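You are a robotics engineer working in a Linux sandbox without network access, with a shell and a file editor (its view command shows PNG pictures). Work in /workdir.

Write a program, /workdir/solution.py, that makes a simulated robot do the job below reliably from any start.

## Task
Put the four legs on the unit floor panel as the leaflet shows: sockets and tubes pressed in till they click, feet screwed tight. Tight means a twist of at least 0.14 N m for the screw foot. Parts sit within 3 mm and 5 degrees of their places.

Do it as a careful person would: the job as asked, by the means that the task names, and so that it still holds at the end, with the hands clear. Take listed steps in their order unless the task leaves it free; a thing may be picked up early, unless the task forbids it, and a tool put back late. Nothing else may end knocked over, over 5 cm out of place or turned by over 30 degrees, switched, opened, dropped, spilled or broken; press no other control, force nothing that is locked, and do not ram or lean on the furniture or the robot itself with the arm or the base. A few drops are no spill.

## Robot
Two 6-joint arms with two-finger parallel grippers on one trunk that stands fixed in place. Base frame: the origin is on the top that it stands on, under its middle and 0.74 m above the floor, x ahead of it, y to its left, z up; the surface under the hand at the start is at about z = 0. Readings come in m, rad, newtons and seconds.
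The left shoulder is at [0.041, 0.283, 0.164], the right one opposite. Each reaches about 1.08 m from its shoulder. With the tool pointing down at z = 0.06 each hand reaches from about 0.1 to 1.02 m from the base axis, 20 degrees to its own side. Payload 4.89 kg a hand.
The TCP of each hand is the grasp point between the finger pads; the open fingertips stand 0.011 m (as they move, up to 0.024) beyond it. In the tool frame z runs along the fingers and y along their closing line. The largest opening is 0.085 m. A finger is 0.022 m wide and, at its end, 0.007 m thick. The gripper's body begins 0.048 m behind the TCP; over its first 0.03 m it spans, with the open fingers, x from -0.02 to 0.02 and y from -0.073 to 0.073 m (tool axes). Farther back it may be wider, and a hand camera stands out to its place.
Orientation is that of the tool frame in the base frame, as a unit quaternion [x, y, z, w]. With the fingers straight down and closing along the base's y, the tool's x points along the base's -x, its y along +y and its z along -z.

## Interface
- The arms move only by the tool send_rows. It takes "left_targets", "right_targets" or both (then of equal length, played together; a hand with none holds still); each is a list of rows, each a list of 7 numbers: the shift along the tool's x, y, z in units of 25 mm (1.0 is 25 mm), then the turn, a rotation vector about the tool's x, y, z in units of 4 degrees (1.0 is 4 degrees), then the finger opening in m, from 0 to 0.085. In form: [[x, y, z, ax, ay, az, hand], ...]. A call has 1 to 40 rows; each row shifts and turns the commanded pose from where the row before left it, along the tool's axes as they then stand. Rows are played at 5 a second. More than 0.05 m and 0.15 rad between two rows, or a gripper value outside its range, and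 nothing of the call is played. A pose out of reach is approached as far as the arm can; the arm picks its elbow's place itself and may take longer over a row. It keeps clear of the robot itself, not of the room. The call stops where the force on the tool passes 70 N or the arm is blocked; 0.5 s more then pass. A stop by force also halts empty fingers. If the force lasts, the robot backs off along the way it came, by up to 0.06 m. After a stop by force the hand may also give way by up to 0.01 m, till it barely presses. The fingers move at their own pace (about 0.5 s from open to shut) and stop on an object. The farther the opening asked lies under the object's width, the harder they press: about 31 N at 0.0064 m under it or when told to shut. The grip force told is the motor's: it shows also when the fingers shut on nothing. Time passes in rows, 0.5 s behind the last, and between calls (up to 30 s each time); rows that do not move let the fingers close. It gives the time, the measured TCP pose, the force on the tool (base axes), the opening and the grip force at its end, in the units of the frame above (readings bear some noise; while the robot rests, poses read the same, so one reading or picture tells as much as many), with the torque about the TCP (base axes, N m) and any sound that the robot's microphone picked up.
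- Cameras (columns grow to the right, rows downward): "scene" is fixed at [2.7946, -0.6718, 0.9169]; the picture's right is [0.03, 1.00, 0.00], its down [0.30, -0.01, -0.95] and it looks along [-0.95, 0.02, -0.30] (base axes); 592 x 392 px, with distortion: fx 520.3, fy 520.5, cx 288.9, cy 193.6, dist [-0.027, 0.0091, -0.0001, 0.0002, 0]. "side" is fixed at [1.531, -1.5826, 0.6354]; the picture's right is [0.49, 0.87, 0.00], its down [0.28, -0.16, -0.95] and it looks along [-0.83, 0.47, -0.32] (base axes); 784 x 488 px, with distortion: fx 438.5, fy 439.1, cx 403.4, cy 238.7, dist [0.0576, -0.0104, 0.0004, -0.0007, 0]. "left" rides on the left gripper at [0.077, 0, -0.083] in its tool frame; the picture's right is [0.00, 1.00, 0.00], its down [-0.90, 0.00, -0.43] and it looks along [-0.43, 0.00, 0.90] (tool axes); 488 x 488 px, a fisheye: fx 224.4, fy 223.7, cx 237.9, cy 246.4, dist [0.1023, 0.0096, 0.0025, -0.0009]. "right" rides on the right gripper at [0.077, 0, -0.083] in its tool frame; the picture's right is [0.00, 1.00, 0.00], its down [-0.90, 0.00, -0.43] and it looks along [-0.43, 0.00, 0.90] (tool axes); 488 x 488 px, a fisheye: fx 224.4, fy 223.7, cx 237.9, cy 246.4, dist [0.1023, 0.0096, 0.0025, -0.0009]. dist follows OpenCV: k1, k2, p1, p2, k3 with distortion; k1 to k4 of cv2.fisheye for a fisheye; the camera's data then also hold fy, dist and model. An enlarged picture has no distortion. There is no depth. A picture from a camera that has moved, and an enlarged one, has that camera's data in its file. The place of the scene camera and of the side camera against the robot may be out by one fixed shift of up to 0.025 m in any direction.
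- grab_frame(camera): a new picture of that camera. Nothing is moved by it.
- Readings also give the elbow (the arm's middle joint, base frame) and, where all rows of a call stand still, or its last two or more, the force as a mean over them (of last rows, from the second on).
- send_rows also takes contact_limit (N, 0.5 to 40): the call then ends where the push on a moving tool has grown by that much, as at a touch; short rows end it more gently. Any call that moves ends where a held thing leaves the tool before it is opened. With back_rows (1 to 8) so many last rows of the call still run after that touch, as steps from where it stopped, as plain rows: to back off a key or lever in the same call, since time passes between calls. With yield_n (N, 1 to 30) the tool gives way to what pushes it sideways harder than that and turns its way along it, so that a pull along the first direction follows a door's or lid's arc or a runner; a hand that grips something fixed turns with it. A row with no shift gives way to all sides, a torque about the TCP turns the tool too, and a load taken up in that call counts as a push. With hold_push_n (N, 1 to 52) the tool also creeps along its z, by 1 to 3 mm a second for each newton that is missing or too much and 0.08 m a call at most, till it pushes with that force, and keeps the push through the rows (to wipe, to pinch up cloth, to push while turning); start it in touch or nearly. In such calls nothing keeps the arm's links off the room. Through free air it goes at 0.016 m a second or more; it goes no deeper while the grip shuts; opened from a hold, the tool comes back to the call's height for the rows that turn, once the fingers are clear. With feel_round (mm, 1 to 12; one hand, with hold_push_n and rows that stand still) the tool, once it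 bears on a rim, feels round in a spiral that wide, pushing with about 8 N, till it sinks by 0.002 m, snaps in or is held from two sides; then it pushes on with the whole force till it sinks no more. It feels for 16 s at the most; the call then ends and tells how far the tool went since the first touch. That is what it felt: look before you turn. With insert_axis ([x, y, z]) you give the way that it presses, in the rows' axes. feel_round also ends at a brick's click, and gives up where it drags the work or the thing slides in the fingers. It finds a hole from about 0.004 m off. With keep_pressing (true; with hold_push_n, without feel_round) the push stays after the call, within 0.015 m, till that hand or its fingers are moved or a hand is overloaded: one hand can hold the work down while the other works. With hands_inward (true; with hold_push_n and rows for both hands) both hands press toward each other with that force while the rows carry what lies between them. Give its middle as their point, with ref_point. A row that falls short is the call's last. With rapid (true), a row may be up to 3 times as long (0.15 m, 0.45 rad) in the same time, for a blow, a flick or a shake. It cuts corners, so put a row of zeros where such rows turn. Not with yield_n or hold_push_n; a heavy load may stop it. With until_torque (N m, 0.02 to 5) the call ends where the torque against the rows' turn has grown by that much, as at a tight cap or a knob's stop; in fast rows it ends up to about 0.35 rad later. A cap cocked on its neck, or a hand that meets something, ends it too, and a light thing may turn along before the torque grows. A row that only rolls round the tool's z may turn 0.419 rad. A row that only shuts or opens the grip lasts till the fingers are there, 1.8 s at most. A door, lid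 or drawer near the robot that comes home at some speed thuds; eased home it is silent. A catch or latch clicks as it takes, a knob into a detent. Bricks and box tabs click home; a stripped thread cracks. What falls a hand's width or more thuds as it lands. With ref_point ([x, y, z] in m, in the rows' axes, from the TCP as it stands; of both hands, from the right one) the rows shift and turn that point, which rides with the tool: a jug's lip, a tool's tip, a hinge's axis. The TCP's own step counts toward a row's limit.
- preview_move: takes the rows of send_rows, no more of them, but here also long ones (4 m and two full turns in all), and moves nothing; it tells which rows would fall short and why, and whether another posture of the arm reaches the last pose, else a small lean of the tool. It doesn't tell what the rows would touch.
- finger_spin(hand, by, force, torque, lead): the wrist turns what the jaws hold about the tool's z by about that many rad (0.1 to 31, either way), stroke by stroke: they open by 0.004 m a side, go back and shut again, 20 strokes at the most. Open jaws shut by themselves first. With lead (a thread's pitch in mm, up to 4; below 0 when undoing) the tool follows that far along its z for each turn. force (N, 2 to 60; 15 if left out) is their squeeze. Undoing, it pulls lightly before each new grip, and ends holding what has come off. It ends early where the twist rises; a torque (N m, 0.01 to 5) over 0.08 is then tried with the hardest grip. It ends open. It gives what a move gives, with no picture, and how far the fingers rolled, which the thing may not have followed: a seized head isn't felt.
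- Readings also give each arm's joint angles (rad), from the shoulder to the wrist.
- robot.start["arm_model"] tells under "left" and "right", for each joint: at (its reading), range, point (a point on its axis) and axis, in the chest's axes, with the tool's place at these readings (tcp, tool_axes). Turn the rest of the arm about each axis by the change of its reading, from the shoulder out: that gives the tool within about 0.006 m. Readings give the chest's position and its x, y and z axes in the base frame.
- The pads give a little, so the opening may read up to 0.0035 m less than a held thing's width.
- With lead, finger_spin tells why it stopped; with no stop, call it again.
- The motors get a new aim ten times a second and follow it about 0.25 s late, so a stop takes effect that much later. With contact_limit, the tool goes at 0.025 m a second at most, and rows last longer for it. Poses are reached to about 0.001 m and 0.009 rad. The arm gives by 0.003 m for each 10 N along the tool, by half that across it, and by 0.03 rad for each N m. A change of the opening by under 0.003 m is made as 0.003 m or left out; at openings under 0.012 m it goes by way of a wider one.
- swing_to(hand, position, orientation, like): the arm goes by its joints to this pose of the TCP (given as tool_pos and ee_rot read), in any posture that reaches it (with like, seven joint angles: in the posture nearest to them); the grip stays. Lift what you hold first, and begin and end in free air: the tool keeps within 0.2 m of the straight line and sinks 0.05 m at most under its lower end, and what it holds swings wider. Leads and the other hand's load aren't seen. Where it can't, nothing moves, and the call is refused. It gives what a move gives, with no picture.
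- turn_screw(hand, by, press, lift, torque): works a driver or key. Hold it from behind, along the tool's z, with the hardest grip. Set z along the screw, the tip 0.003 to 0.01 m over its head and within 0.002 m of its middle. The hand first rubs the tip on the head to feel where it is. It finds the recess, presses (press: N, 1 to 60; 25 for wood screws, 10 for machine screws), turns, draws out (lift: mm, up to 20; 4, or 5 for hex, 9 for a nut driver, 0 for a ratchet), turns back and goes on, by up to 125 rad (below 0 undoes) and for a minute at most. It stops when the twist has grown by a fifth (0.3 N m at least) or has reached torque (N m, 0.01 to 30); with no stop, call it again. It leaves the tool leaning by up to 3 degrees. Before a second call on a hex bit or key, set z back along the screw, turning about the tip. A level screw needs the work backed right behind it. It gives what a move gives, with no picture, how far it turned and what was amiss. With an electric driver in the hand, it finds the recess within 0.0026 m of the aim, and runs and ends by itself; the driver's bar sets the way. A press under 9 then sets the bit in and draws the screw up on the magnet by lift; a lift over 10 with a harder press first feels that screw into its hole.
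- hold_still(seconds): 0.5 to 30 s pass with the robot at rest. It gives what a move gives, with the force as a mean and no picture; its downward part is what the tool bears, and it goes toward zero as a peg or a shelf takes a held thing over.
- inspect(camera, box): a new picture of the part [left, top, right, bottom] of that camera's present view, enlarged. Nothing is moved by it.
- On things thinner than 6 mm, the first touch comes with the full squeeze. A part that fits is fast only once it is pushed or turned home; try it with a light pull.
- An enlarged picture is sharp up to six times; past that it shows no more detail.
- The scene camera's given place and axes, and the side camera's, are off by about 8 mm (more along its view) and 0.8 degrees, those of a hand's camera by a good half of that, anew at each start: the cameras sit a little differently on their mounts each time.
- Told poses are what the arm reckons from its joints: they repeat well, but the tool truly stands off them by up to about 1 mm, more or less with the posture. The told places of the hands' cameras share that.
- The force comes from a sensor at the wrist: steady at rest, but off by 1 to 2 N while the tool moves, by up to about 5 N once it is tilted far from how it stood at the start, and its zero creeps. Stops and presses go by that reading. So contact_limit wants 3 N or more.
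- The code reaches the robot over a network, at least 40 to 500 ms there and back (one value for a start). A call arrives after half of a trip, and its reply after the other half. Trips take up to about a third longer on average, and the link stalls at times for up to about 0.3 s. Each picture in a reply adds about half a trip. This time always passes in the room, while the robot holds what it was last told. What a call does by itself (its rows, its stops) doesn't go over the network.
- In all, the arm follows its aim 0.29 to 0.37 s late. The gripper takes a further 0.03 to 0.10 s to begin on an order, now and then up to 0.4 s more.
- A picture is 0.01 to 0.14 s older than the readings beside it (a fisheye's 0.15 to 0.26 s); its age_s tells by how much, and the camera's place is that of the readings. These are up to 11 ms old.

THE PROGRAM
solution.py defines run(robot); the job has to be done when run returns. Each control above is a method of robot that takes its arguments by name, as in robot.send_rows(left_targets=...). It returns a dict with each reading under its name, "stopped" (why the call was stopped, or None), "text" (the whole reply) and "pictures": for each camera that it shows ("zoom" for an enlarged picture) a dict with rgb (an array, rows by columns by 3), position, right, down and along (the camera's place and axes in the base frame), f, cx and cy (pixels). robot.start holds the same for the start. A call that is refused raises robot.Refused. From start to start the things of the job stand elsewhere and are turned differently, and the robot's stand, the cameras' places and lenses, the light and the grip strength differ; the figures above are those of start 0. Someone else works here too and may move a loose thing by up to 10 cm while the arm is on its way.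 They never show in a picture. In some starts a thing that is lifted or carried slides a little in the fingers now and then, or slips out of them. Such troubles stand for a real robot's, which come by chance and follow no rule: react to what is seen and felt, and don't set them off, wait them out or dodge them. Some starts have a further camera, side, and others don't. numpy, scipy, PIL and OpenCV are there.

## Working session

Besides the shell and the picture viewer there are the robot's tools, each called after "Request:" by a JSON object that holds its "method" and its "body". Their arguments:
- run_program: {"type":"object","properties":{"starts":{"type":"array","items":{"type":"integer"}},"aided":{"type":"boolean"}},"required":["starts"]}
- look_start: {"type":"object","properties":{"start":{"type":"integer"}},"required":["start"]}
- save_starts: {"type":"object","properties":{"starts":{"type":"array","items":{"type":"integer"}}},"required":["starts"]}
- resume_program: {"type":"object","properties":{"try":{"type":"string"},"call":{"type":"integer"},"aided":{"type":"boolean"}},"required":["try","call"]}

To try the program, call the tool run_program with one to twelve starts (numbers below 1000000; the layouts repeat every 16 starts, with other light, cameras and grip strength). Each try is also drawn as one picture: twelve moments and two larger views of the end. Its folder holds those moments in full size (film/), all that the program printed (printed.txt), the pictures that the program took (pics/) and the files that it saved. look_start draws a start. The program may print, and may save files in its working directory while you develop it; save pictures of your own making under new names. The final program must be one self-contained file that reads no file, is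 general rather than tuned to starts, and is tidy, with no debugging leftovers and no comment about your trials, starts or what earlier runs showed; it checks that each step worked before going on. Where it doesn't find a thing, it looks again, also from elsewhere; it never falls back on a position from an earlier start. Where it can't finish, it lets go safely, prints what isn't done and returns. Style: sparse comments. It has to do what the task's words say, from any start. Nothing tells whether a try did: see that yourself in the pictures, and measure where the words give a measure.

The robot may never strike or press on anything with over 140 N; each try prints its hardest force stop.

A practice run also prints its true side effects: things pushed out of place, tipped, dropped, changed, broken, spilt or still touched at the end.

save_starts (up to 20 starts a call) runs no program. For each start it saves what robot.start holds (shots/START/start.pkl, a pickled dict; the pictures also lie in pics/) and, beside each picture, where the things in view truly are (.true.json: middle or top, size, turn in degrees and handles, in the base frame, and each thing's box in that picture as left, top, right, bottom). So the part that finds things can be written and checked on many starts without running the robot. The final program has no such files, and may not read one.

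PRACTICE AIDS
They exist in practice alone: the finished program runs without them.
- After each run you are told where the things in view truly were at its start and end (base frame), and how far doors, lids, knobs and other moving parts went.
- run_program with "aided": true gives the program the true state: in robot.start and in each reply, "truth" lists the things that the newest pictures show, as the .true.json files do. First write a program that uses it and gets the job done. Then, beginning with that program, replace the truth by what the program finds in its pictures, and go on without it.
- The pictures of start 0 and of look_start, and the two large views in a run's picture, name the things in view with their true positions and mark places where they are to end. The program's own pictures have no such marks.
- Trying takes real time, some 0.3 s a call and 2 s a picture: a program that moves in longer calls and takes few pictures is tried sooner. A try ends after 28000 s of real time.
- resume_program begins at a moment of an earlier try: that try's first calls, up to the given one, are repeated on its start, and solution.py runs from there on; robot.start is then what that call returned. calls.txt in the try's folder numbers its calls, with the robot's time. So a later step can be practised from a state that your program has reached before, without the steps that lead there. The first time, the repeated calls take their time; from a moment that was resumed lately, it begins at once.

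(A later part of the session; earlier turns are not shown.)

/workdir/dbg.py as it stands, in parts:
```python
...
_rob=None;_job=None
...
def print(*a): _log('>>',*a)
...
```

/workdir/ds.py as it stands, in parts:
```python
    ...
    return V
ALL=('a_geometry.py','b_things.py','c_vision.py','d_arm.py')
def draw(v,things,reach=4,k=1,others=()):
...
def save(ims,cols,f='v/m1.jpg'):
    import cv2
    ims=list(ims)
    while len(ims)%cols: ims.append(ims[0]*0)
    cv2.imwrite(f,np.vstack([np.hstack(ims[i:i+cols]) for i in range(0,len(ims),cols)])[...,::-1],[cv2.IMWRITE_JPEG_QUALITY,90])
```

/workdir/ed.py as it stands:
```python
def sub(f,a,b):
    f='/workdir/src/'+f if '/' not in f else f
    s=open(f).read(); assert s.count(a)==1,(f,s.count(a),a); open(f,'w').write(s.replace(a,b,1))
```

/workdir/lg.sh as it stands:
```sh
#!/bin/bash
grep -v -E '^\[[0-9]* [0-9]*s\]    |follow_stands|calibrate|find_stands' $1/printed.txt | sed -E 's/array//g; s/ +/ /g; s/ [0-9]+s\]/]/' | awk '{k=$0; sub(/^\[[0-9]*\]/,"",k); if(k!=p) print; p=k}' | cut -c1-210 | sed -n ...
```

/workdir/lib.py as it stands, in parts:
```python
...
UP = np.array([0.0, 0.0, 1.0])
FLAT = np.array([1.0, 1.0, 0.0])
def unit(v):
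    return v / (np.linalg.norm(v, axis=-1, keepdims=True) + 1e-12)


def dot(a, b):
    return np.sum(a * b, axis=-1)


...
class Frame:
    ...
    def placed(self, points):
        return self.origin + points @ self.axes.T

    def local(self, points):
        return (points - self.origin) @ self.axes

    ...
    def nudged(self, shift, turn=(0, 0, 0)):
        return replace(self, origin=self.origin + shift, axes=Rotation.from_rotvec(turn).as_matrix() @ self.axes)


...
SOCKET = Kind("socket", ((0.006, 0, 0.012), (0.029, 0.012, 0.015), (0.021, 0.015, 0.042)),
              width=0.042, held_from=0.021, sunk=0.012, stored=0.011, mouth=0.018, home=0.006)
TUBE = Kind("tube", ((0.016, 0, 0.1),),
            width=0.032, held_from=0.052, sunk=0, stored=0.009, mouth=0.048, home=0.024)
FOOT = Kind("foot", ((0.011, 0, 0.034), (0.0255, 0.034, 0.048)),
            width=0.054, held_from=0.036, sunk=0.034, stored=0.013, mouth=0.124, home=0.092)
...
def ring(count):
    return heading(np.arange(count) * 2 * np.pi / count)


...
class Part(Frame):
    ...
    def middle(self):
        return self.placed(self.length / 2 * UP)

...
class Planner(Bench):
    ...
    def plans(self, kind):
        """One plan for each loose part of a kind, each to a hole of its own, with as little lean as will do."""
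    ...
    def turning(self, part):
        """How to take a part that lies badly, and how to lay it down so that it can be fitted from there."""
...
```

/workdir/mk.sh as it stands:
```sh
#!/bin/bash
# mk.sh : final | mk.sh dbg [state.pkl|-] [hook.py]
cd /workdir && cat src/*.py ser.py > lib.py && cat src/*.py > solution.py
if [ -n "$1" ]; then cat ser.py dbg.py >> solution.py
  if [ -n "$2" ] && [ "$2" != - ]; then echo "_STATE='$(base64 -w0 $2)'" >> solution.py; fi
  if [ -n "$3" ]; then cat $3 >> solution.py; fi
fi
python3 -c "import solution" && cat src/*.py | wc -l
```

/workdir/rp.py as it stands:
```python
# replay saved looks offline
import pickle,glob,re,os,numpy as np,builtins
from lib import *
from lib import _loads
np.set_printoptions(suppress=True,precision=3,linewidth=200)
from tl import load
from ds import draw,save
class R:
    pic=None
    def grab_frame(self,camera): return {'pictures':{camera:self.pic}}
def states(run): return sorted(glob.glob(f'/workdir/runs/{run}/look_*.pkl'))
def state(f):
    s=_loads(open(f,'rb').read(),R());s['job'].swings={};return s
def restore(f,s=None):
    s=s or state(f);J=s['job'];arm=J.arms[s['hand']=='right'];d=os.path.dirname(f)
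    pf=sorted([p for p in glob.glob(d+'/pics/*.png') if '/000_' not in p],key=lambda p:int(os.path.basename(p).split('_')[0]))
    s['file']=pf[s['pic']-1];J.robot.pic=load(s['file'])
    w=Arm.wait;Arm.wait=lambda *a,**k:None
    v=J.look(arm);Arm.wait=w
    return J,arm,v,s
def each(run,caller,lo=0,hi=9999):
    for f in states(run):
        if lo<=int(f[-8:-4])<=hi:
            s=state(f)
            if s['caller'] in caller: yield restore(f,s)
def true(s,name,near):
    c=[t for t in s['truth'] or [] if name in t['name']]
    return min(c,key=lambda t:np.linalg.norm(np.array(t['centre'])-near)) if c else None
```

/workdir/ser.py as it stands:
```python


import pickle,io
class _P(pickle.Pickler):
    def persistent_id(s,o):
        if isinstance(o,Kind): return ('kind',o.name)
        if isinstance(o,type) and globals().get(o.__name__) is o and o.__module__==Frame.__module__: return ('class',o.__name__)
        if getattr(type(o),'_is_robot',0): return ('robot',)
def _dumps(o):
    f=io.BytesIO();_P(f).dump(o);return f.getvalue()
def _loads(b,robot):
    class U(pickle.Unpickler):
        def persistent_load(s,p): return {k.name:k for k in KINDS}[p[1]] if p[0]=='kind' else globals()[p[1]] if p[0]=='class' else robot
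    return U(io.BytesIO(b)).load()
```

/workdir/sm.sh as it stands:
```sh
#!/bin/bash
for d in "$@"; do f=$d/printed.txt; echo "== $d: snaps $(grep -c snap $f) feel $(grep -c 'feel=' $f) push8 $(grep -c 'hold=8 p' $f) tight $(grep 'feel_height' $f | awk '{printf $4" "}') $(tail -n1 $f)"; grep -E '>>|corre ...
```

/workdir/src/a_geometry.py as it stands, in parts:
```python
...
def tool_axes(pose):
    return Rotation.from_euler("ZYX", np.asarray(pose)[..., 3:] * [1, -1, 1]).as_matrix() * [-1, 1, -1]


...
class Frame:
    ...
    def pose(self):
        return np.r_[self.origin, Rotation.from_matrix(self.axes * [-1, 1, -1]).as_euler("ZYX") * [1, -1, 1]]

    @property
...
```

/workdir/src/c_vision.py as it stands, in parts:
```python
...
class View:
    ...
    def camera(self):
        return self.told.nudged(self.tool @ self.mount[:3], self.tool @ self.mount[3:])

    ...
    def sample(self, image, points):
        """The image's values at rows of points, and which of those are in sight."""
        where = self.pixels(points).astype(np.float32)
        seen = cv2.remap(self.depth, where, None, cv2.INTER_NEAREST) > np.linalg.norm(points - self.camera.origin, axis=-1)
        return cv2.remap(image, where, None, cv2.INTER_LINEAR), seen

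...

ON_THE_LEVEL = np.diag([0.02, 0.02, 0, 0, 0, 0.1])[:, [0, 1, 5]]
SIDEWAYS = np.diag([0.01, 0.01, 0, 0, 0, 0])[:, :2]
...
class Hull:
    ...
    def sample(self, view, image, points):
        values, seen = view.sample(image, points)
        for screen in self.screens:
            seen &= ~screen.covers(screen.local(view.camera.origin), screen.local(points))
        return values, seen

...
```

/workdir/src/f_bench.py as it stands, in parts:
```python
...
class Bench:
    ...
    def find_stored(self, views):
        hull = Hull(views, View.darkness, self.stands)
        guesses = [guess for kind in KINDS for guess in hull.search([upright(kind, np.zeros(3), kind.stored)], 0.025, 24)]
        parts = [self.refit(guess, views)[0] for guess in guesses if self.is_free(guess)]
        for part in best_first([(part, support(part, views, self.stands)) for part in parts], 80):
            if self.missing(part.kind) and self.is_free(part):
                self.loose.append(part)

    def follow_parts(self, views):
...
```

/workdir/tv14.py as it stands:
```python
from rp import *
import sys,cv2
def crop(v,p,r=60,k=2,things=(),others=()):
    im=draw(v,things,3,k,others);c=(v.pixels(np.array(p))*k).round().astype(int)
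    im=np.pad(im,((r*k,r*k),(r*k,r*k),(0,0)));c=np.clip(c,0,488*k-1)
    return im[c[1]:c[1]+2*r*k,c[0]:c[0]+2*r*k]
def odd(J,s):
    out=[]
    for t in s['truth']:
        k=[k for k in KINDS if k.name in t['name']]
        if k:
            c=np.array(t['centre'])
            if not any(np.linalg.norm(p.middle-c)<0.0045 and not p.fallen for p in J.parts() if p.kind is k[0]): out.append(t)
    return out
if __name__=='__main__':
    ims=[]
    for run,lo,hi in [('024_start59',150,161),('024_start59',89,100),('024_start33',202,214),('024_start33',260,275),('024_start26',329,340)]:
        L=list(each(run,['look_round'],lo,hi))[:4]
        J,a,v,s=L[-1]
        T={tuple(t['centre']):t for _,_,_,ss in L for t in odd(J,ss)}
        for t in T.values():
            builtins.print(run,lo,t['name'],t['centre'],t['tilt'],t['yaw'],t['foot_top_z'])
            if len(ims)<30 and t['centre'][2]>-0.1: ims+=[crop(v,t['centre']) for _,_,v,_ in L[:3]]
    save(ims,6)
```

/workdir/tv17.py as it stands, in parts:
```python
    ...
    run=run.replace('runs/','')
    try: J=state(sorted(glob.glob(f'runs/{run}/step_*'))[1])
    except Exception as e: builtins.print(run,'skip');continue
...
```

```bash
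cd /workdir && sed -e "s/^_P_DROP=.*_drop=/_P_DROP={'socket':0,'tube':0.8,'foot':0};_drop=/" -e '/^Job.screw/d' h3.py > h5.py && echo "Job.undone=lambda s:['x']*(s.progress()<8)" >> h5.py && ls runs/025_start122/step_* | head -8; ./mk.sh dbg $(ls runs/025_start122/step_* | sed -n 6p) h5.py
```

```text
runs/025_start122/step_0000.pkl
runs/025_start122/step_0075.pkl
runs/025_start122/step_0091.pkl
runs/025_start122/step_0107.pkl
runs/025_start122/step_0125.pkl
runs/025_start122/step_0142.pkl
runs/025_start122/step_0160.pkl
runs/025_start122/step_0176.pkl
1533
```

Request:
{"method": "resume_program", "body": {"try": "runs/025_start122", "call": 142, "aided": true}}

```text
start 122: the program ran to its end; ended at 820 s after 238 calls; force stops 0; side effects: none; picture: runs/032_start122/film.png
truly, at the start (base frame, m): unit floor panel middle [0.56, 0.16, 0.009], turned 135.0 degrees; leg socket middle [0.734, -0.158, 0.032], turned 135.0 degrees; leg tube middle [0.869, -0.025, 0.059], turned 135.0 degrees; screw foot middle [0.293, 0.272, 0.037], turned 135.0 degrees; leg socket middle [0.663, -0.087, 0.032], turned 135.0 degrees; leg tube middle [0.428, 0.407, 0.059], turned 135.0 degrees; screw foot middle [0.223, 0.343, 0.037], turned 135.0 degrees; leg socket middle [0.799, -0.094, 0.032], turned 135.0 degrees; leg tube middle [0.799, 0.046, 0.059], turned 135.0 degrees; screw foot middle [0.359, 0.337, 0.037], turned 135.0 degrees; leg socket middle [0.729, -0.022, 0.032], turned 135.0 degrees; leg tube middle [0.357, 0.477, 0.059], turned 135.0 degrees; screw foot middle [0.288, 0.408, 0.037], turned 135.0 degrees; unit floor leaflet middle [0.328, -0.1, 0.133], turned 150.0 degrees; unit floor parts board middle [0.77, -0.052, 0.013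], turned 135.0 degrees; unit floor parts board middle [0.329, 0.378, 0.023], turned 135.0 degrees
truly, at the end (base frame, m): unit floor panel middle [0.56, 0.16, 0.009], turned 135.0 degrees; leg socket middle [0.429, 0.156, 0.027], turned 165.0 degrees; leg tube middle [0.555, 0.028, 0.074], turned 28.0 degrees; screw foot middle [0.293, 0.272, 0.037], turned 135.0 degrees; leg socket middle [0.564, 0.29, 0.027], turned 164.0 degrees; leg tube middle [0.564, 0.29, 0.074], turned 120.0 degrees; screw foot middle [0.223, 0.343, 0.037], turned 135.0 degrees; leg socket middle [0.555, 0.028, 0.027], turned 149.0 degrees; leg tube middle [0.69, 0.161, 0.074], turned -31.0 degrees; screw foot middle [0.359, 0.337, 0.037], turned 135.0 degrees; leg socket middle [0.69, 0.161, 0.027], turned 149.0 degrees; leg tube middle [0.429, 0.156, 0.074], turned 75.0 degrees; screw foot middle [0.288, 0.408, 0.037], turned 135.0 degrees
4292 0.1559 0.0986] F=[-8.   2.2 20.6] Tz=0.03 w=0.032  ['heard: snap']
[265 549s] pick tube [ 0.87   -0.0263  0.059 ] left spin 330 lean 15 hole 3 cost 0.95
[272 562s] >> DROP tube [ 0.8335 -0.02    0.1249]
[273 564s] >> the tube has left
[275 568s]    l cont=10 p=[ 0.7749 -0.0102  0.2101] F=[-0.5  0.7  0.3] Tz=-0.04 w=0.0736  
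[275 568s] survey [ 0.7749 -0.0102  0.    ]
[287 588s] find_astray 4 [ 0.77 -0.01] [0, 1, 0] ('tube', array([0.792, 0.02 , 0.023]), array([-0.98,  0.21, -0.01]), 311, 'err [ 0.2 -1.3 -0.7] tilt 90')
[299 616s] find_astray 8 [0.79 0.02] [0, 1, 0] ('tube', array([0.792, 0.02 , 0.024]), array([ 0.98, -0.21, -0.01]), 463, 'err [ 0.3 -1.5  0.2] tilt 90')
[299 616s] pick tube [0.7923 0.0195 0.0242] left spin 345 lean 90 hole 0 cost 0.30
[304 638s]    l cont=6 p=[0.8055 0.0191 0.0477] F=[-0.2 -0.1  2.3] Tz=0.0 w=0.0544 the force on the tool changed by as  
[304 638s] >> the fingers met something on their way to the tube
[306 643s]    l cont=10 p=[0.8056 0.0194 0.0973] F=[-0.6 -0.5  0. ] Tz=-0.01 w=0.0765  
[306 643s] survey [0.8056 0.0194 0.    ]
[318 663s] pick tube [0.792  0.0196 0.0242] right spin 0 lean 90 hole 0 cost 0.92
[326 687s] lay [0.792  0.0196 0.0236] [0. 1. 0.]
[328 695s]    r cont=4 p=[0.7922 0.0325 0.0556] F=[0.1 0.2 0.8] Tz=0.01 w=0.0317 the force on the tool changed by as  
[332 702s]    r cont=10 p=[0.7923 0.0326 0.1748] F=[ 0.8  0.6 -1.3] Tz=-0.02 w=0.0765  
[332 702s] survey [0.7923 0.0326 0.    ]
[344 720s] find_astray 4 [0.79 0.03] [0, 1, 0] ('tube', array([0.797, 0.017, 0.035]), array([-0.11,  0.96,  0.25]), 205, 'err [ 0.5 -0.4 -0.4] tilt 104')
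[357 750s] find_astray 8 [0.8  0.02] [0, 1, 0] ('tube', array([0.797, 0.016, 0.035]), array([-0.11,  0.96,  0.26]), 379, 'err [ 0.7 -0.8 -0.2] tilt 104')
[357 750s] pick tube [0.7967 0.0162 0.0348] left spin 270 lean -35 hole 3 cost 2.25
[370 789s] hold err [ 0.8 -0.1 -1.3] tilt 178 
[372 795s]    l cont=5 p=[0.5593 0.0185 0.1223] F=[-3.4 -0.4  1.3] Tz=-0.21 w=0.032 the force on the tool changed by as  
[373 797s]    l hold=8 p=[0.5595 0.0183 0.1223] F=[-4.   0.3  7.6] Tz=-0.22 w=0.032  
[374 804s]    l hold=8 feel=4 p=[0.5577 0.0221 0.1002] F=[-3.7 -0.3  1.8] Tz=-0.22 w=0.032 it sank and bears again, or is held  ['left : [-0.0019, 0.0036, -0.0221]']
[375 806s]    l hold=24 p=[0.5587 0.0209 0.0985] F=[-6.2 -1.2 24.2] Tz=-0.26 w=0.032  ['heard: snap']
[379 814s]    l cont=10 p=[ 0.5776 -0.0125  0.1967] F=[-2.9 -0.8 -1. ] Tz=-0.22 w=0.0755  
[380 820s] >> done
[380 820s] end
```

```bash
cd /workdir && ./lg.sh runs/032_start122 1 22; python3 - <<'EOF'
import pickle,glob
from rp import *
s=state(states('032_start122')[-1])
for t in s['truth']:
    if 'tube' in t['name']: builtins.print(t)
EOF
ls start0/pics shots | head -30
```

```text
[144] pick tube [0.4283 0.4058 0.059 ] left spin 15 lean -0 hole 1 cost 0.37
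[156] hold err [ 1.5 -0.7 0.5] tilt 0 
[161] pick tube [0.8001 0.0454 0.059 ] left spin 345 lean -0 hole 3 cost 0.13
[167] >> DROP tube [0.8001 0.0451 0.12 ]
[168] >> the tube has left
[170] survey [0.8001 0.0449 0. ]
[182] find_astray 4 [0.8 0.04] [0, 1, 0] ('tube', ([0.799, 0.045, 0.057]), ([0., 0., 1.]), 357, 'err [ 1.2 -1.4 -2.3] tilt 0')
[194] find_astray 8 [0.8 0.04] [0, 1, 0] ('tube', ([0.799, 0.045, 0.057]), ([ 0., 0., -1.]), 597, 'err [ 1.2 -1.3 -1.9] tilt 0')
solution.py:1139: UserWarning: Gimbal lock detected. Setting third angle to zero since it is not possible to uniquely determine all angles.
 costs, spins = effort(arm, choices, part.kind.width, obstacles, self.pans(arm))
[194] pick tube [0.7992 0.0447 0.0571] left spin 105 lean 120 hole 0 cost 2.59
[201] lay [0.7992 0.0447 0.0231] [-0.34 -0.94 0. ]
[208] survey [0.7954 0.055 0. ]
[220] find_astray 4 [0.8 0.06] [0, 1, 0] ('tube', ([0.802, 0.045, 0.039]), ([ 0.34, 0.94, -0.01]), 375, 'err [ 0.8 -1.7 -0.8] tilt 90')
[232] find_astray 8 [0.8 0.05] [0, 1, 0] ('tube', ([0.802, 0.045, 0.04 ]), ([-0.35, -0.94, 0.01]), 624, 'err [ 0.9 -1.8 0.3] tilt 90')
[232] pick tube [0.8019 0.0452 0.0403] left spin 75 lean -45 hole 0 cost 3.22
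[242] hold err [ 1.1 -0.1 0.2] tilt 179 
[247] pick tube [0.3574 0.4767 0.059 ] left spin 45 lean -0 hole 2 cost 0.22
[259] hold err [-0.3 -0.1 -0. ] tilt 0 
[265] pick tube [ 0.87 -0.0263 0.059 ] left spin 330 lean 15 hole 3 cost 0.95
[272] >> DROP tube [ 0.8335 -0.02 0.1249]
[273] >> the tube has left
{'name': 'leg tube', 'centre': [0.556, 0.028, 0.169], 'size': [0.032, 0.03, 0.1], 'yaw': 27.0, 'tilt': 178, 'foot_top_z': [0.118, 0.22]}
{'name': 'leg tube', 'centre': [0.564, 0.29, 0.074], 'size': [0.032, 0.03, 0.1], 'yaw': 120.0, 'tilt': 0, 'foot_top_z': [0.024, 0.124]}
{'name': 'leg tube', 'centre': [0.69, 0.161, 0.074], 'size': [0.032, 0.03, 0.1], 'yaw': -31.0, 'tilt': 180, 'foot_top_z': [0.024, 0.124]}
{'name': 'leg tube', 'centre': [0.429, 0.156, 0.074], 'size': [0.032, 0.03, 0.1], 'yaw': 75.0, 'tilt': 0, 'foot_top_z': [0.024, 0.124]}
shots:
0
1
10
11
12
13
14
15
16
17
18
19
2
20
21
22
23
24
25
26
27
28
29
3
30
31
4
5
59
```

```bash
cd /workdir && ls runs/032_start122/step_* | tail -2; cat > tv28.py <<'EOF'
from tv14 import *
ims=[]
for lo,hi,p in (288,299,[0.792,0.02,0.024]),(221,232,[0.802,0.045,0.04]),(345,357,[0.797,0.016,0.035]):
    for J,arm,v,s in each('032_start122',['look_round'],lo,hi):
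        ims.append(crop(v,p,50,3))
save(ims,4)
EOF
python3 tv28.py
```

```text
runs/032_start122/step_0330.pkl
runs/032_start122/step_0357.pkl
```

View /workdir/v/m1.jpg

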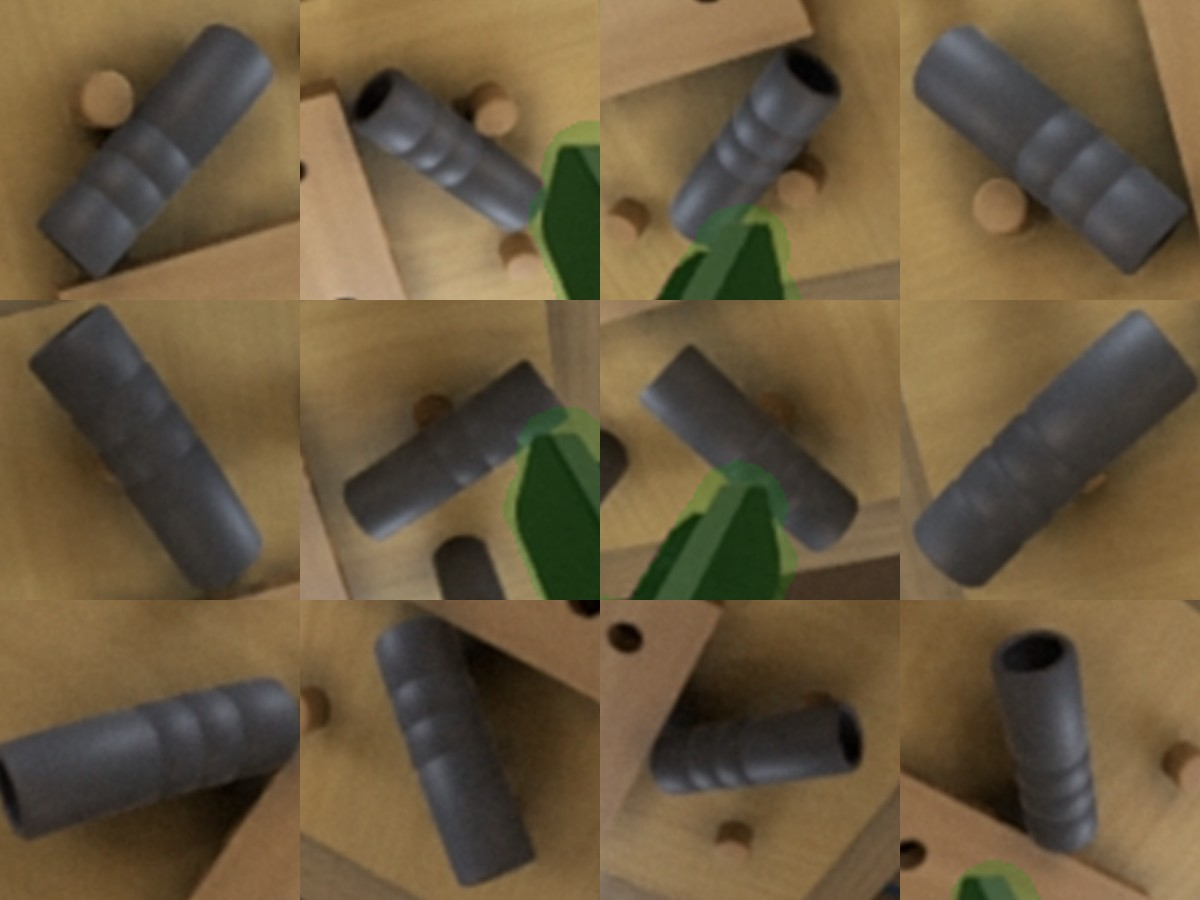

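```bash
cd /workdir && cat > e9.py <<'EOF'
from ed import sub
sub('c_vision.py','''ON_THE_LEVEL = np.diag''','''def right_way_up(tube, views):
    """A tube's outline is the same both ways up, but its grooves are nearer to its top."""
    out, heights = ring(36), np.arange(0.02, 0.0801, 0.001)
    points, grooved = tube.placed(TUBE.width / 2 * out[:, None] + heights[:, None] * UP), np.zeros(len(heights))
    for view in views:
        values, seen = view.sample(np.log(view.rgb.mean(2) + 5), points)
        facing = seen.all(1) & (dot(out, unit(tube.local(view.camera.origin))) > 0.6 * np.hypot(*unit(tube.local(view.camera.origin))[:2]))
        if facing.any():
            grooved += np.abs(ndimage.gaussian_filter1d(values[facing].mean(0), 1.5, order=2))
    if grooved[-24:].sum() > grooved[:24].sum():
        return tube
    return tube.nudged(tube.length * tube.axes[:, 2], np.pi * tube.axes[:, 0])


ON_THE_LEVEL = np.diag''')
EOF
python3 e9.py; ./mk.sh dbg; cat > tv29.py <<'EOF'
from tv14 import *
def ratio(tube,views):
    out, heights = ring(36), np.arange(0.02, 0.0801, 0.001)
    points, grooved = tube.placed(TUBE.width / 2 * out[:, None] + heights[:, None] * UP), np.zeros(len(heights))
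    for view in views:
        values, seen = view.sample(np.log(view.rgb.mean(2) + 5), points)
        facing = seen.all(1) & (dot(out, unit(tube.local(view.camera.origin)*FLAT)) > 0.6)
        if facing.any():
            grooved += np.abs(ndimage.gaussian_filter1d(values[facing].mean(0), 1.5, order=2))
    return grooved[-24:].sum()/grooved[:24].sum()
for run in sys.argv[1:]:
    run=run.replace('runs/','')
    fs=sorted(glob.glob(f'runs/{run}/step_*'));prev=0;done=set()
    for f in fs:
        try: s=state(f)
        except Exception: break
        J=s['job']
        for p in J.loose:
            key=tuple(p.middle.round(2))
            if p.kind is TUBE and p.fallen and key not in done:
                done.add(key)
                L=list(each(run,['look_round'],prev,s['n']))[-8:]
                if not L: continue
                t=true(L[-1][3],'tube',p.middle)
                builtins.print(run,s['n'],p.axes[:,2].round(2),t and t['tilt'],round(ratio(p,[l[2] for l in L]),2),round(ratio(p,[l[2] for l in L[:4]]),2),flush=True)
        prev=s['n']
    if run[:3] in('025','029'):
        s=state(fs[1]);J=s['job'];V=[]
        for _,a,v,q in each(run,['look_round'],0,s['n']): v.mount=J.arms[q['hand']=='right'].mount;V.append(v)
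        builtins.print(run,'stored',[round(float(ratio(p,V)),2) for p in J.loose if p.kind is TUBE])
EOF
timeout 550 python3 tv29.py runs/025* runs/026* runs/027* runs/029* runs/032* 2>&1 | tail -30
```

```text
1547
025_start112 stored [2.79, 1.79, 1.38, 2.15]
025_start122 212 [0. 0. 1.] 0 2.19 2.0
025_start122 stored [3.21, 1.63, 1.05, 1.17]
025_start127 stored [5.02, 1.82, 4.22, 1.37]
026_start129 315 [0. 0. 1.] 0 3.37 3.1
026_start139 329 [0. 0. 1.] 0 5.38 5.12
029_start144 stored [2.15, 1.61, 1.8, 1.88]
029_start150 stored [2.56, 1.71, 2.35, 2.5]
032_start122 194 [ 0.  0. -1.] 0 0.26 0.42
032_start122 232 [-0.35 -0.94  0.01] 90 0.32 0.27
032_start122 299 [ 0.98 -0.21 -0.01] 90 0.12 0.13
032_start122 357 [-0.11  0.96  0.26] 104 0.23 0.23
```

```bash
cd /workdir && cat > e9.py <<'EOF'
from ed import sub
sub('c_vision.py','''        facing = seen.all(1) & (dot(out, unit(tube.local(view.camera.origin))) > 0.6 * np.hypot(*unit(tube.local(view.camera.origin))[:2]))
''','''        facing = seen.all(1) & (dot(out, unit(tube.local(view.camera.origin) * FLAT)) > 0.6)
''')
sub('f_bench.py','''                self.loose.append(part)
            if seen and''','''                self.loose.append(right_way_up(part, views + closer) if part.kind is TUBE else part)
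            if seen and''')
sub('a_geometry.py','''        return np.r_[self.origin, Rotation.from_matrix(self.axes * [-1, 1, -1]).as_euler("ZYX") * [1, -1, 1]]
''','''        m = self.axes * [-1, 1, -1]
        return np.r_[self.origin, np.arctan2([m[1, 0], m[2, 0], m[2, 1]], [m[0, 0], np.hypot(*m[2, 1:]), m[2, 2]])]
''')
EOF
python3 e9.py; ./mk.sh dbg; cat > tp7.py <<'EOF'
from rp import *
import time
for k in range(5):
    p=np.r_[0,0,0,np.random.uniform(-1.4,1.4,3)*[2,1,2]];assert np.allclose(Frame(np.zeros(3),tool_axes(p)).pose,p)
J=state('runs/026_start143/step_0603.pkl')['job']
part=J.loose[0];builtins.print(part.kind.name,part.middle,part.axes[:,2])
t=time.time();pl=J.plans(FOOT);builtins.print([(p.cost,p.lean) for p in pl],time.time()-t)
take,lay=J.turning(part);builtins.print(take and (take.arm.hand,np.degrees([take.lean,take.spin]),take.cost,lay.part.middle,lay.part.axes[:,2]),time.time()-t)
EOF
python3 tp7.py
```

```text
1548
foot [0.537 0.378 0.024] [ 0.  0. -1.]
[(inf, 0.0)] 1.004000186920166
('left', array([120., 165.]), np.float64(2.653815832832951), array([0.537, 0.378, 0.026]), array([0.985, 0.174, 0.   ])) 2.8260438442230225
```

```bash
cd /workdir && sed -e "s/^_P_DROP=.*_drop=/_P_DROP={'socket':0.25,'tube':0.5,'foot':0.5};_drop=/" h3.py > h5.py && cat >> h5.py <<'EOF'
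_l0=_log
def _log(*a):
    open('log.txt','a').write(f'[{_rob.n} {_rob.t:.0f}s] '+' '.join(map(str,a))+'\n')
    if a[0] in('>>','end'): _l0(*a)
EOF
cat >> dbg.py <<'EOF'
_l00=_log
def _log(*a):
    open('log.txt','a').write(f'[{_rob.n} {_rob.t:.0f}s] '+' '.join(map(str,a))+'\n')
    if a[0] in('>>','end'): _l00(*a)
EOF
sed -e "s/^_P_DROP=.*_drop=/_P_DROP={'socket':0.25,'tube':0.5,'foot':0.5};_drop=/" h3.py > h5.py
sed -i 's#printed.txt#log.txt#' sm.sh lg.sh; ./mk.sh dbg - h5.py
```

```text
1548
```

Request:
{"method": "run_program", "body": {"starts": [152,155,146,158], "aided": true}}

```text
start 152: the program ran to its end; ended at 1354 s after 528 calls; force stops 0; side effects: none; picture: runs/033_start152/film.png
truly, at the start (base frame, m): unit floor panel middle [0.543, -0.056, 0.009], turned 134.0 degrees; leg socket middle [0.742, -0.381, 0.032], turned 138.0 degrees; leg tube middle [0.87, -0.24, 0.059], turned 138.0 degrees; screw foot middle [0.31, 0.046, 0.037], turned 133.0 degrees; leg socket middle [0.668, -0.314, 0.032], turned 138.0 degrees; leg tube middle [0.448, 0.176, 0.059], turned 133.0 degrees; screw foot middle [0.242, 0.118, 0.037], turned 133.0 degrees; leg socket middle [0.804, -0.313, 0.032], turned 138.0 degrees; leg tube middle [0.795, -0.173, 0.059], turned 138.0 degrees; screw foot middle [0.377, 0.109, 0.037], turned 133.0 degrees; leg socket middle [0.73, -0.246, 0.032], turned 138.0 degrees; leg tube middle [0.379, 0.249, 0.059], turned 133.0 degrees; screw foot middle [0.308, 0.181, 0.037], turned 133.0 degrees; unit floor leaflet middle [0.254, -0.283, 0.133], turned 140.0 degrees; unit floor parts board middle [0.348, 0.151, 0.023], turned 133.0 degrees
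truly, at the end (base frame, m): unit floor panel middle [0.543, -0.054, 0.009], turned 134.0 degrees; leg socket middle [0.536, -0.186, 0.027], turned 48.0 degrees; leg tube middle [0.536, -0.186, 0.074], turned 110.0 degrees; screw foot middle [0.225, -0.083, 0.024], turned 143.0 degrees; leg socket middle [0.411, -0.057, 0.027], turned 138.0 degrees; leg tube middle [0.411, -0.057, 0.074], turned 103.0 degrees; screw foot middle [0.411, -0.057, 0.128], turned 134.0 degrees; leg socket middle [0.673, -0.053, 0.027], turned 40.0 degrees; leg tube middle [0.673, -0.053, 0.074], turned 140.0 degrees; screw foot middle [0.536, -0.186, 0.128], turned 119.0 degrees; leg socket middle [0.547, 0.076, 0.027], turned 153.0 degrees; leg tube middle [0.547, 0.076, 0.074], turned 119.0 degrees; screw foot middle [0.547, 0.076, 0.128], turned 132.0 degrees
truly, parts that move: brown spares box left lid wing turns from 90 (shut) to 0 (open) degrees: 0 at the start, 0 to 0 on the way, 0 at the end
[98 216s] >> the socket has left
[132 309s] >> the socket has left the left hand
[182 431s] >> the socket has left
[382 897s] >> the foot has left
[448 1080s] >> no foot is within reach
[461 1116s] >> no foot is within reach
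[474 1158s] >> no foot is within reach
[487 1201s] >> no foot is within reach
[500 1243s] >> no foot is within reach
[513 1286s] >> no foot is within reach
[526 1330s] >> no foot is within reach
[528 1354s] >> ['legs without their foot: 1', 'feet not tight: 1']
[528 1354s] end

start 155: the program ran to its end; ended at 1268 s after 480 calls; force stops 0; side effects: none; picture: runs/033_start155/film.png
truly, at the start (base frame, m): unit floor panel middle [0.759, -0.232, 0.009], turned 81.0 degrees; leg socket middle [0.707, -0.627, 0.032], turned 91.0 degrees; leg tube middle [0.897, -0.624, 0.059], turned 91.0 degrees; screw foot middle [0.707, 0.026, 0.037], turned 87.0 degrees; leg socket middle [0.705, -0.527, 0.032], turned 91.0 degrees; leg tube middle [0.897, 0.015, 0.059], turned 87.0 degrees; screw foot middle [0.713, 0.126, 0.037], turned 87.0 degrees; leg socket middle [0.799, -0.626, 0.032], turned 91.0 degrees; leg tube middle [0.895, -0.524, 0.059], turned 91.0 degrees; screw foot middle [0.799, 0.021, 0.037], turned 87.0 degrees; leg socket middle [0.797, -0.526, 0.032], turned 91.0 degrees; leg tube middle [0.903, 0.115, 0.059], turned 87.0 degrees; screw foot middle [0.805, 0.121, 0.037], turned 87.0 degrees; unit floor leaflet middle [0.4, -0.273, 0.133], turned 100.0 degrees; brown spares box left lid wing middle [0.461, 0.409, 0.002], turned to 0.0 degrees (shut 90.0, open 0.0); brown spares box tuck flap middle [0.34, 0.318, 0.002], turned to -0.0 degrees (shut 90.0, open 0.0)
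truly, at the end (base frame, m): unit floor panel middle [0.76, -0.232, 0.009], turned 81.0 degrees; leg socket middle [0.651, -0.306, 0.027], turned 111.0 degrees; leg tube middle [0.91, -0.399, 0.015], turned -30.0 degrees; screw foot middle [0.707, 0.026, 0.037], turned 87.0 degrees; leg socket middle [0.68, -0.128, 0.027], turned 136.0 degrees; leg tube middle [0.867, -0.158, 0.074], turned 68.0 degrees; screw foot middle [0.714, 0.126, 0.037], turned 87.0 degrees; leg socket middle [0.839, -0.336, 0.027], turned 121.0 degrees; leg tube middle [0.651, -0.306, 0.074], turned 108.0 degrees; screw foot middle [0.799, 0.021, 0.037], turned 87.0 degrees; leg socket middle [0.867, -0.158, 0.027], turned 136.0 degrees; leg tube middle [0.68, -0.128, 0.074], turned 133.0 degrees; screw foot middle [0.805, 0.121, 0.037], turned 87.0 degrees; brown spares box front wall middle [0.34, 0.703, 0.002], turned to 0.0 degrees (shut 90.0, open 0.0)
truly, parts that move: brown spares box left lid wing turns from 90 (shut) to 0 (open) degrees: 0 at the start, 0 to 0 on the way, 0 at the end; brown spares box tuck flap turns from 90 (shut) to 0 (open) degrees: -0 at the start, -0 to -0 on the way, -0 at the end; brown spares box front wall turns from 90 (shut) to 0 (open) degrees: 0 at the start, 0 to 0 on the way, 0 at the end; brown spares box right lid wing turns from 90 (shut) to 0 (open) degrees: 0 at the start, 0 to 0 on the way, 0 at the end
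[119 234s] >> the socket has left
[171 353s] >> the socket has left
[236 499s] >> the tube has left
[299 661s] >> the tube has left
[350 832s] >> the tube has left
[392 952s] >> no tube is within reach
[406 998s] >> no tube is within reach
[420 1044s] >> no tube is within reach
[434 1089s] >> no tube is within reach
[448 1135s] >> no tube is within reach
[461 1181s] >> no tube is within reach
[475 1229s] >> no tube is within reach
[480 1268s] >> ['legs without their tube: 1', 'legs without their foot: 4', 'feet not tight: 4']
[480 1268s] end

start 146: the program ran to its end; ended at 1314 s after 547 calls; force stops 0; side effects: none; picture: runs/033_start146/film.png
truly, at the start (base frame, m): unit floor panel middle [0.502, -0.163, 0.009], turned 147.0 degrees; leg socket middle [0.731, -0.441, 0.032], turned 132.0 degrees; leg tube middle [0.871, -0.313, 0.059], turned 132.0 degrees; screw foot middle [0.293, -0.011, 0.037], turned 135.0 degrees; leg socket middle [0.664, -0.367, 0.032], turned 132.0 degrees; leg tube middle [0.428, 0.124, 0.059], turned 135.0 degrees; screw foot middle [0.223, 0.06, 0.037], turned 135.0 degrees; leg socket middle [0.799, -0.379, 0.032], turned 132.0 degrees; leg tube middle [0.804, -0.239, 0.059], turned 132.0 degrees; screw foot middle [0.359, 0.054, 0.037], turned 135.0 degrees; leg socket middle [0.732, -0.305, 0.032], turned 132.0 degrees; leg tube middle [0.357, 0.194, 0.059], turned 135.0 degrees; screw foot middle [0.288, 0.125, 0.037], turned 135.0 degrees; unit floor leaflet middle [0.332, -0.453, 0.133], turned 133.0 degrees; unit floor parts board middle [0.771, -0.337, 0.013], turned 132.0 degrees; unit floor parts board middle [0.329, 0.095, 0.023], turned 135.0 degrees
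truly, at the end (base frame, m): unit floor panel middle [0.502, -0.164, 0.009], turned 147.0 degrees; leg socket middle [0.525, -0.293, 0.027], turned 146.0 degrees; leg tube middle [0.525, -0.293, 0.074], turned 171.0 degrees; screw foot middle [0.293, -0.01, 0.037], turned 135.0 degrees; leg socket middle [0.375, -0.195, 0.027], turned 162.0 degrees; leg tube middle [0.424, 0.05, 0.024], turned 178.0 degrees; screw foot middle [0.222, 0.06, 0.037], turned 135.0 degrees; leg socket middle [0.629, -0.134, 0.027], turned 148.0 degrees; leg tube middle [0.629, -0.134, 0.074], turned 148.0 degrees; screw foot middle [0.356, 0.055, 0.037], turned 131.0 degrees; leg socket middle [0.478, -0.036, 0.027], turned 163.0 degrees; leg tube middle [0.478, -0.036, 0.074], turned 96.0 degrees; screw foot middle [0.287, 0.125, 0.037], turned 135.0 degrees
[188 421s] >> the tube has left
[240 550s] >> the tube has left
[272 639s] >> the fingers met something on their way to the tube
[295 701s] >> the tube has left
[366 897s] >> the fingers met something on their way to the tube
[405 997s] >> the fingers met something on their way to the tube
[424 1038s] >> the fingers met something on their way to the tube
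[443 1078s] >> the fingers met something on their way to the tube
[462 1120s] >> the fingers met something on their way to the tube
[481 1161s] >> the fingers met something on their way to the tube
[500 1202s] >> the fingers met something on their way to the tube
[519 1243s] >> the fingers met something on their way to the tube
[547 1314s] >> ['legs without their tube: 1', 'legs without their foot: 4', 'feet not tight: 4']
[547 1314s] end

start 158: the program ran to its end; ended at 1432 s after 539 calls; force stops 0; side effects: none; picture: runs/033_start158/film.png
truly, at the start (base frame, m): unit floor panel middle [0.55, -0.099, 0.009], turned 126.0 degrees; leg socket middle [0.731, -0.444, 0.032], turned 134.0 degrees; leg tube middle [0.869, -0.313, 0.059], turned 134.0 degrees; screw foot middle [0.294, -0.003, 0.037], turned 138.0 degrees; leg socket middle [0.662, -0.371, 0.032], turned 134.0 degrees; leg tube middle [0.422, 0.137, 0.059], turned 138.0 degrees; screw foot middle [0.221, 0.064, 0.037], turned 138.0 degrees; leg socket middle [0.798, -0.38, 0.032], turned 134.0 degrees; leg tube middle [0.799, -0.24, 0.059], turned 134.0 degrees; screw foot middle [0.356, 0.065, 0.037], turned 138.0 degrees; leg socket middle [0.729, -0.308, 0.032], turned 134.0 degrees; leg tube middle [0.348, 0.205, 0.059], turned 138.0 degrees; screw foot middle [0.282, 0.132, 0.037], turned 138.0 degrees; unit floor parts board middle [0.769, -0.339, 0.013], turned 134.0 degrees; unit floor leaflet middle [0.286, -0.357, 0.133], turned 121.0 degrees
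truly, at the end (base frame, m): unit floor panel middle [0.552, -0.099, 0.009], turned 126.0 degrees; leg socket middle [0.527, -0.228, 0.027], turned 148.0 degrees; leg tube middle [0.681, -0.117, 0.074], turned 150.0 degrees; screw foot middle [0.421, -0.082, 0.128], turned 102.0 degrees; leg socket middle [0.421, -0.082, 0.027], turned 169.0 degrees; leg tube middle [0.576, 0.029, 0.074], turned 138.0 degrees; screw foot middle [0.527, -0.228, 0.128], turned 94.0 degrees; leg socket middle [0.681, -0.117, 0.027], turned 149.0 degrees; leg tube middle [0.527, -0.228, 0.074], turned 134.0 degrees; screw foot middle [0.681, -0.117, 0.128], turned 138.0 degrees; leg socket middle [0.576, 0.029, 0.027], turned 162.0 degrees; leg tube middle [0.421, -0.082, 0.074], turned 119.0 degrees; screw foot middle [0.576, 0.029, 0.128], turned 163.0 degrees
truly, parts that move: brown spares box left lid wing turns from 90 (shut) to 0 (open) degrees: 0 at the start, 0 to 0 on the way, 0 at the end; brown spares box tuck flap turns from 90 (shut) to 0 (open) degrees: -0 at the start, -0 to -0 on the way, -0 at the end
[157 408s] >> the socket has left
[226 586s] >> the tube has left
[314 834s] >> the foot has left
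[367 993s] >> the foot has left
[398 1079s] >> the fingers met something on their way to the foot
[417 1123s] >> the fingers met something on their way to the foot
[456 1214s] >> the foot has left
[539 1432s] >> done
[539 1432s] end
```

```bash
cd /workdir && ./lg.sh runs/033_start152 1 200 | tail -32 | head -14; echo; ./lg.sh runs/033_start155 1 200 | tail -24 | head -10; echo;  ./lg.sh runs/033_start146 1 200 | tail -40 | head -30
```

```text
[319] hold err [ 0.9 -1.1 2.4] tilt 1 
[326] pick tube [ 0.8699 -0.2398 0.059 ] left spin 300 lean 45 hole 3 cost 3.48
[336] hold err [ 0.4 -3.3 0.3] tilt 0 
[343] pick foot [0.3079 0.1814 0.037 ] left spin 0 lean -0 hole 1 cost 0.15
[354] hold err [-0.4 -0.4 -0.5] tilt 0 
[358] pick foot [0.2421 0.117 0.037 ] left spin 315 lean -0 hole 2 cost 0.12
[369] hold err [-0.2 -0.5 0.2] tilt 0 
[373] pick foot [0.3103 0.0449 0.037 ] left spin 345 lean -0 hole 3 cost 0.24
[381] >> DROP foot [ 0.3626 -0.0097 0.218 ]
[382] >> the foot has left
[383] survey [ 0.4029 -0.0507 0. ]
[395] find_astray 4 [ 0.4 -0.05] [0, 0, 1] ('foot', ([ 0.225, -0.083, 0.024]), ([ 0., 0., -1.]), 198, 'err [-0.3 -0.4 -0.4] tilt 180')
[408] find_astray 8 [ 0.22 -0.08] [0, 0, 1] None
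[420] find_astray 4 [0.55 0. ] [0, 0, 1] ('foot', ([ 0.224, -0.084, 0.024]), ([ 0., 0., -1.]), 51, 'err [-0.9 -0.6 -0.2] tilt 180')

[335] hold err [ 0.4 -0.1 -1.4] tilt 0 
[340] pick tube [0.9033 0.1154 0.059 ] left spin 345 lean 15 hole 0 cost 1.24
[349] >> DROP tube [ 0.7587 -0.0421 0.168 ]
[350] >> the tube has left
[352] survey [ 0.716 -0.0839 0. ]
[364] find_astray 4 [ 0.72 -0.08] [0, 1, 0] ('tube', ([ 0.764, -0.033, 0.057]), ([ 0., 0., -1.]), 123, 'err [-0.2 0.4 -2.4] tilt 0')
[377] find_astray 8 [ 0.76 -0.03] [0, 1, 0] ('tube', ([ 0.764, -0.032, 0.057]), ([ 0. , -0.01, 1. ]), 210, 'err [-0.1 0.7 -2.1] tilt 0')
[377] pick tube [ 0.7639 -0.0323 0.0569] left spin 255 lean -0 hole 0 cost 0.26
[387] hold err [-1.3 0.8 -2.6] tilt 0 
[392] >> no tube is within reach

[266] pick tube [0.4249 0.049 0.0238] left spin 270 lean 90 hole 0 cost 0.60
[272] >> the fingers met something on their way to the tube
[274] survey [0.4303 0.0375 0. ]
[286] pick tube [ 0.8757 -0.3146 0.059 ] right spin 0 lean -0 hole 3 cost 0.55
[294] >> DROP tube [ 0.7178 -0.3044 0.1416]
[295] >> the tube has left
[297] survey [ 0.66 -0.3013 0. ]
[309] find_astray 4 [ 0.66 -0.3 ] [0, 1, 0] ('tube', ([ 0.779, -0.24 , 0.022]), ([-0. , 1. , 0.01]), 87, 'err [ 2.1 0.2 -1.8] tilt 90')
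[322] find_astray 8 [ 0.78 -0.24] [0, 1, 0] None
[334] find_astray 4 [ 0.55 -0.3 ] [0, 1, 0] None
[347] find_astray 4 [ 0.85 -0.3 ] [0, 1, 0] ('tube', ([ 0.777, -0.24 , 0.023]), ([ 0. , 1. , -0.02]), 290, 'err [ 0.3 -0.2 -0.9] tilt 90')
[360] find_astray 8 [ 0.78 -0.24] [0, 1, 0] ('tube', ([ 0.778, -0.241, 0.025]), ([0.01, 1. , 0. ]), 189, 'err [ 0.8 -0.5 0.5] tilt 90')
[360] pick tube [0.424 0.0534 0.0238] left spin 270 lean 90 hole 0 cost 1.60
[366] >> the fingers met something on their way to the tube
[368] survey [0.4303 0.0361 0. ]
[380] pick tube [ 0.7771 -0.2372 0.0245] left spin 75 lean 45 hole 3 cost 3.63
[391] hold err [ 1. -0.2 0.2] tilt 1 corrected by [3.3 0. 3.3] [ 0. -0. 0.]
[398] pick tube [0.4236 0.0499 0.0238] left spin 270 lean 90 hole 0 cost 2.58
[405] >> the fingers met something on their way to the tube
[407] survey [0.4302 0.0372 0. ]
[419] pick tube [0.4238 0.05 0.0238] left spin 270 lean 90 hole 0 cost 3.58
[424] >> the fingers met something on their way to the tube
[426] survey [0.4309 0.0363 0. ]
[438] pick tube [0.4237 0.05 0.0238] left spin 270 lean 90 hole 0 cost 4.58
[443] >> the fingers met something on their way to the tube
[445] survey [0.4308 0.0361 0. ]
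[457] pick tube [0.4237 0.0501 0.0238] left spin 270 lean 90 hole 0 cost 5.58
[462] >> the fingers met something on their way to the tube
[464] survey [0.43 0.0365 0. ]
[476] pick tube [0.4236 0.0499 0.0238] left spin 270 lean 90 hole 0 cost 6.58
```

```bash
cd /workdir && cat > tv30.py <<'EOF'
from tv14 import *
ims=[]
for run,lo,hi,p in ('033_start152',448,461,[0.225,-0.083,0.024]),('033_start155',392,406,[0.91,-0.399,0.015]),('033_start146',405,424,[0.424,0.05,0.024]):
    for J,arm,v,s in list(each(run,['look_round'],lo,hi))[:4]:
        ims.append(cv2.resize(crop(v,p,150,1),(300,300)))
save(ims,4)
EOF
python3 tv30.py
```

```text
(no output)
```

View /workdir/v/m1.jpg

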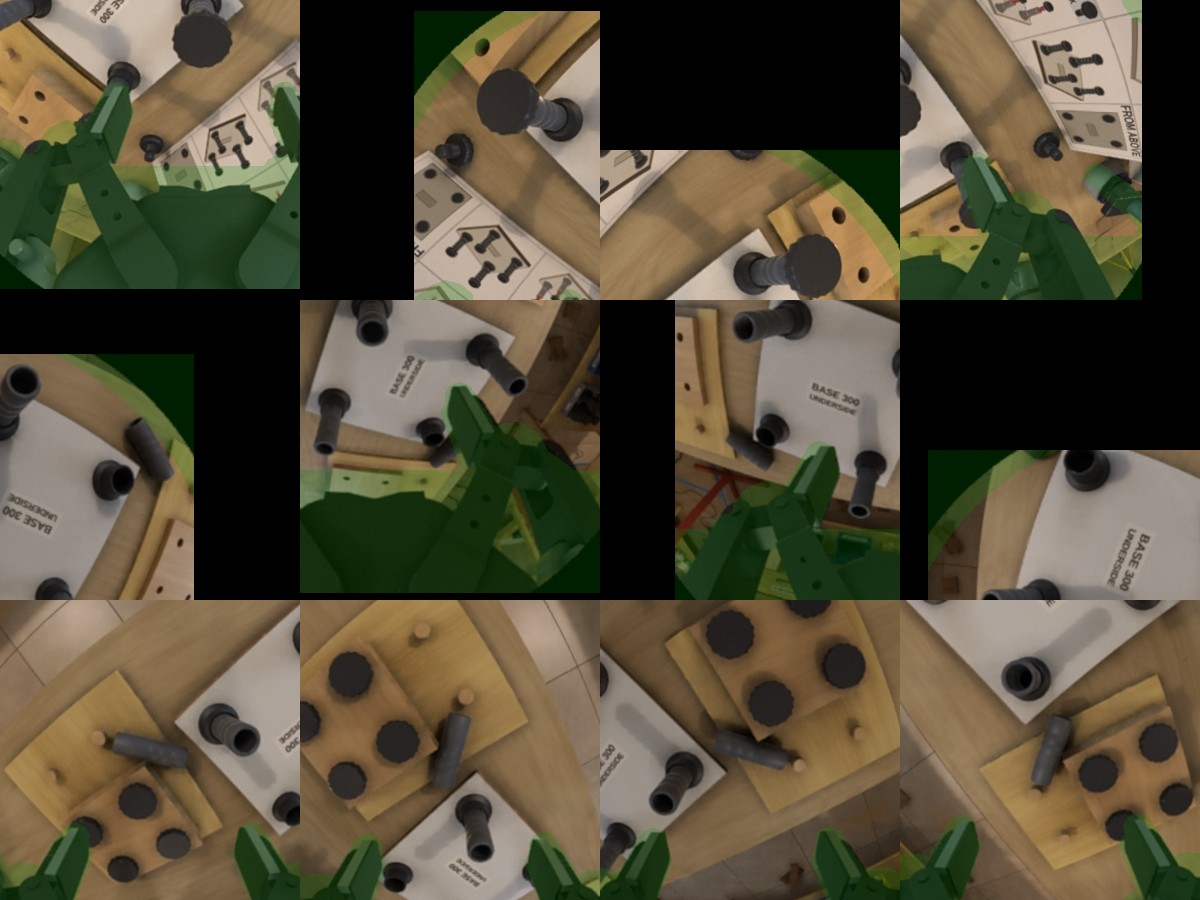

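```bash
cd /workdir && cat > tv31.py <<'EOF'
from tv14 import *
run='033_start146'
fs=sorted(glob.glob(f'runs/{run}/step_*'));s=state(fs[1]);J0=s['job']
ims=[]
for kind,z,lo,hi in (FOOT,0.046,405,424),(SOCKET,0.023,335,347):
    P=np.array([p.origin for p in J0.loose if p.kind is kind]);c=P.mean(0)
    T=np.array([p.origin for p in J0.loose if p.kind is TUBE]);T=T[np.argsort(np.linalg.norm(T-c,axis=1))[:2]].mean(0)
    x=unit((T-c)*FLAT);y=np.cross(UP,x)
    builtins.print(((P-c)@np.c_[x,y]).round(3),(T-c)@x)
    acc=[]
    for J,arm,v,q in list(each(run,['look_round'],lo,hi))[:4]:
        g=np.arange(-0.15,0.2,0.001);G=c*FLAT+z*UP+g[:,None,None]*x+g[None,:,None]*y
        val,seen=v.sample(v.rgb,G);val[~seen]=np.nan;acc.append(val)
    im=np.nan_to_num(np.nanmedian(acc,0)).astype(np.uint8);im=cv2.resize(im,None,fx=2,fy=2)
    for k in range(0,700,100): im[k,::4]=255;im[::4,k]=255
    ims.append(im)
save(ims,2)
EOF
python3 tv31.py 2>&1 | grep -v -i warn
```

```text
  im=np.nan_to_num(np.nanmedian(acc,0)).astype(np.uint8);im=cv2.resize(im,None,fx=2,fy=2)
[[ 0.046 -0.05 ]
 [-0.046 -0.05 ]
 [-0.046  0.05 ]
 [ 0.046  0.05 ]] 0.1443706195682136
[[-0.046  0.05 ]
 [ 0.046  0.05 ]
 [ 0.046 -0.05 ]
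 [-0.046 -0.051]] 0.1451080344177766
```

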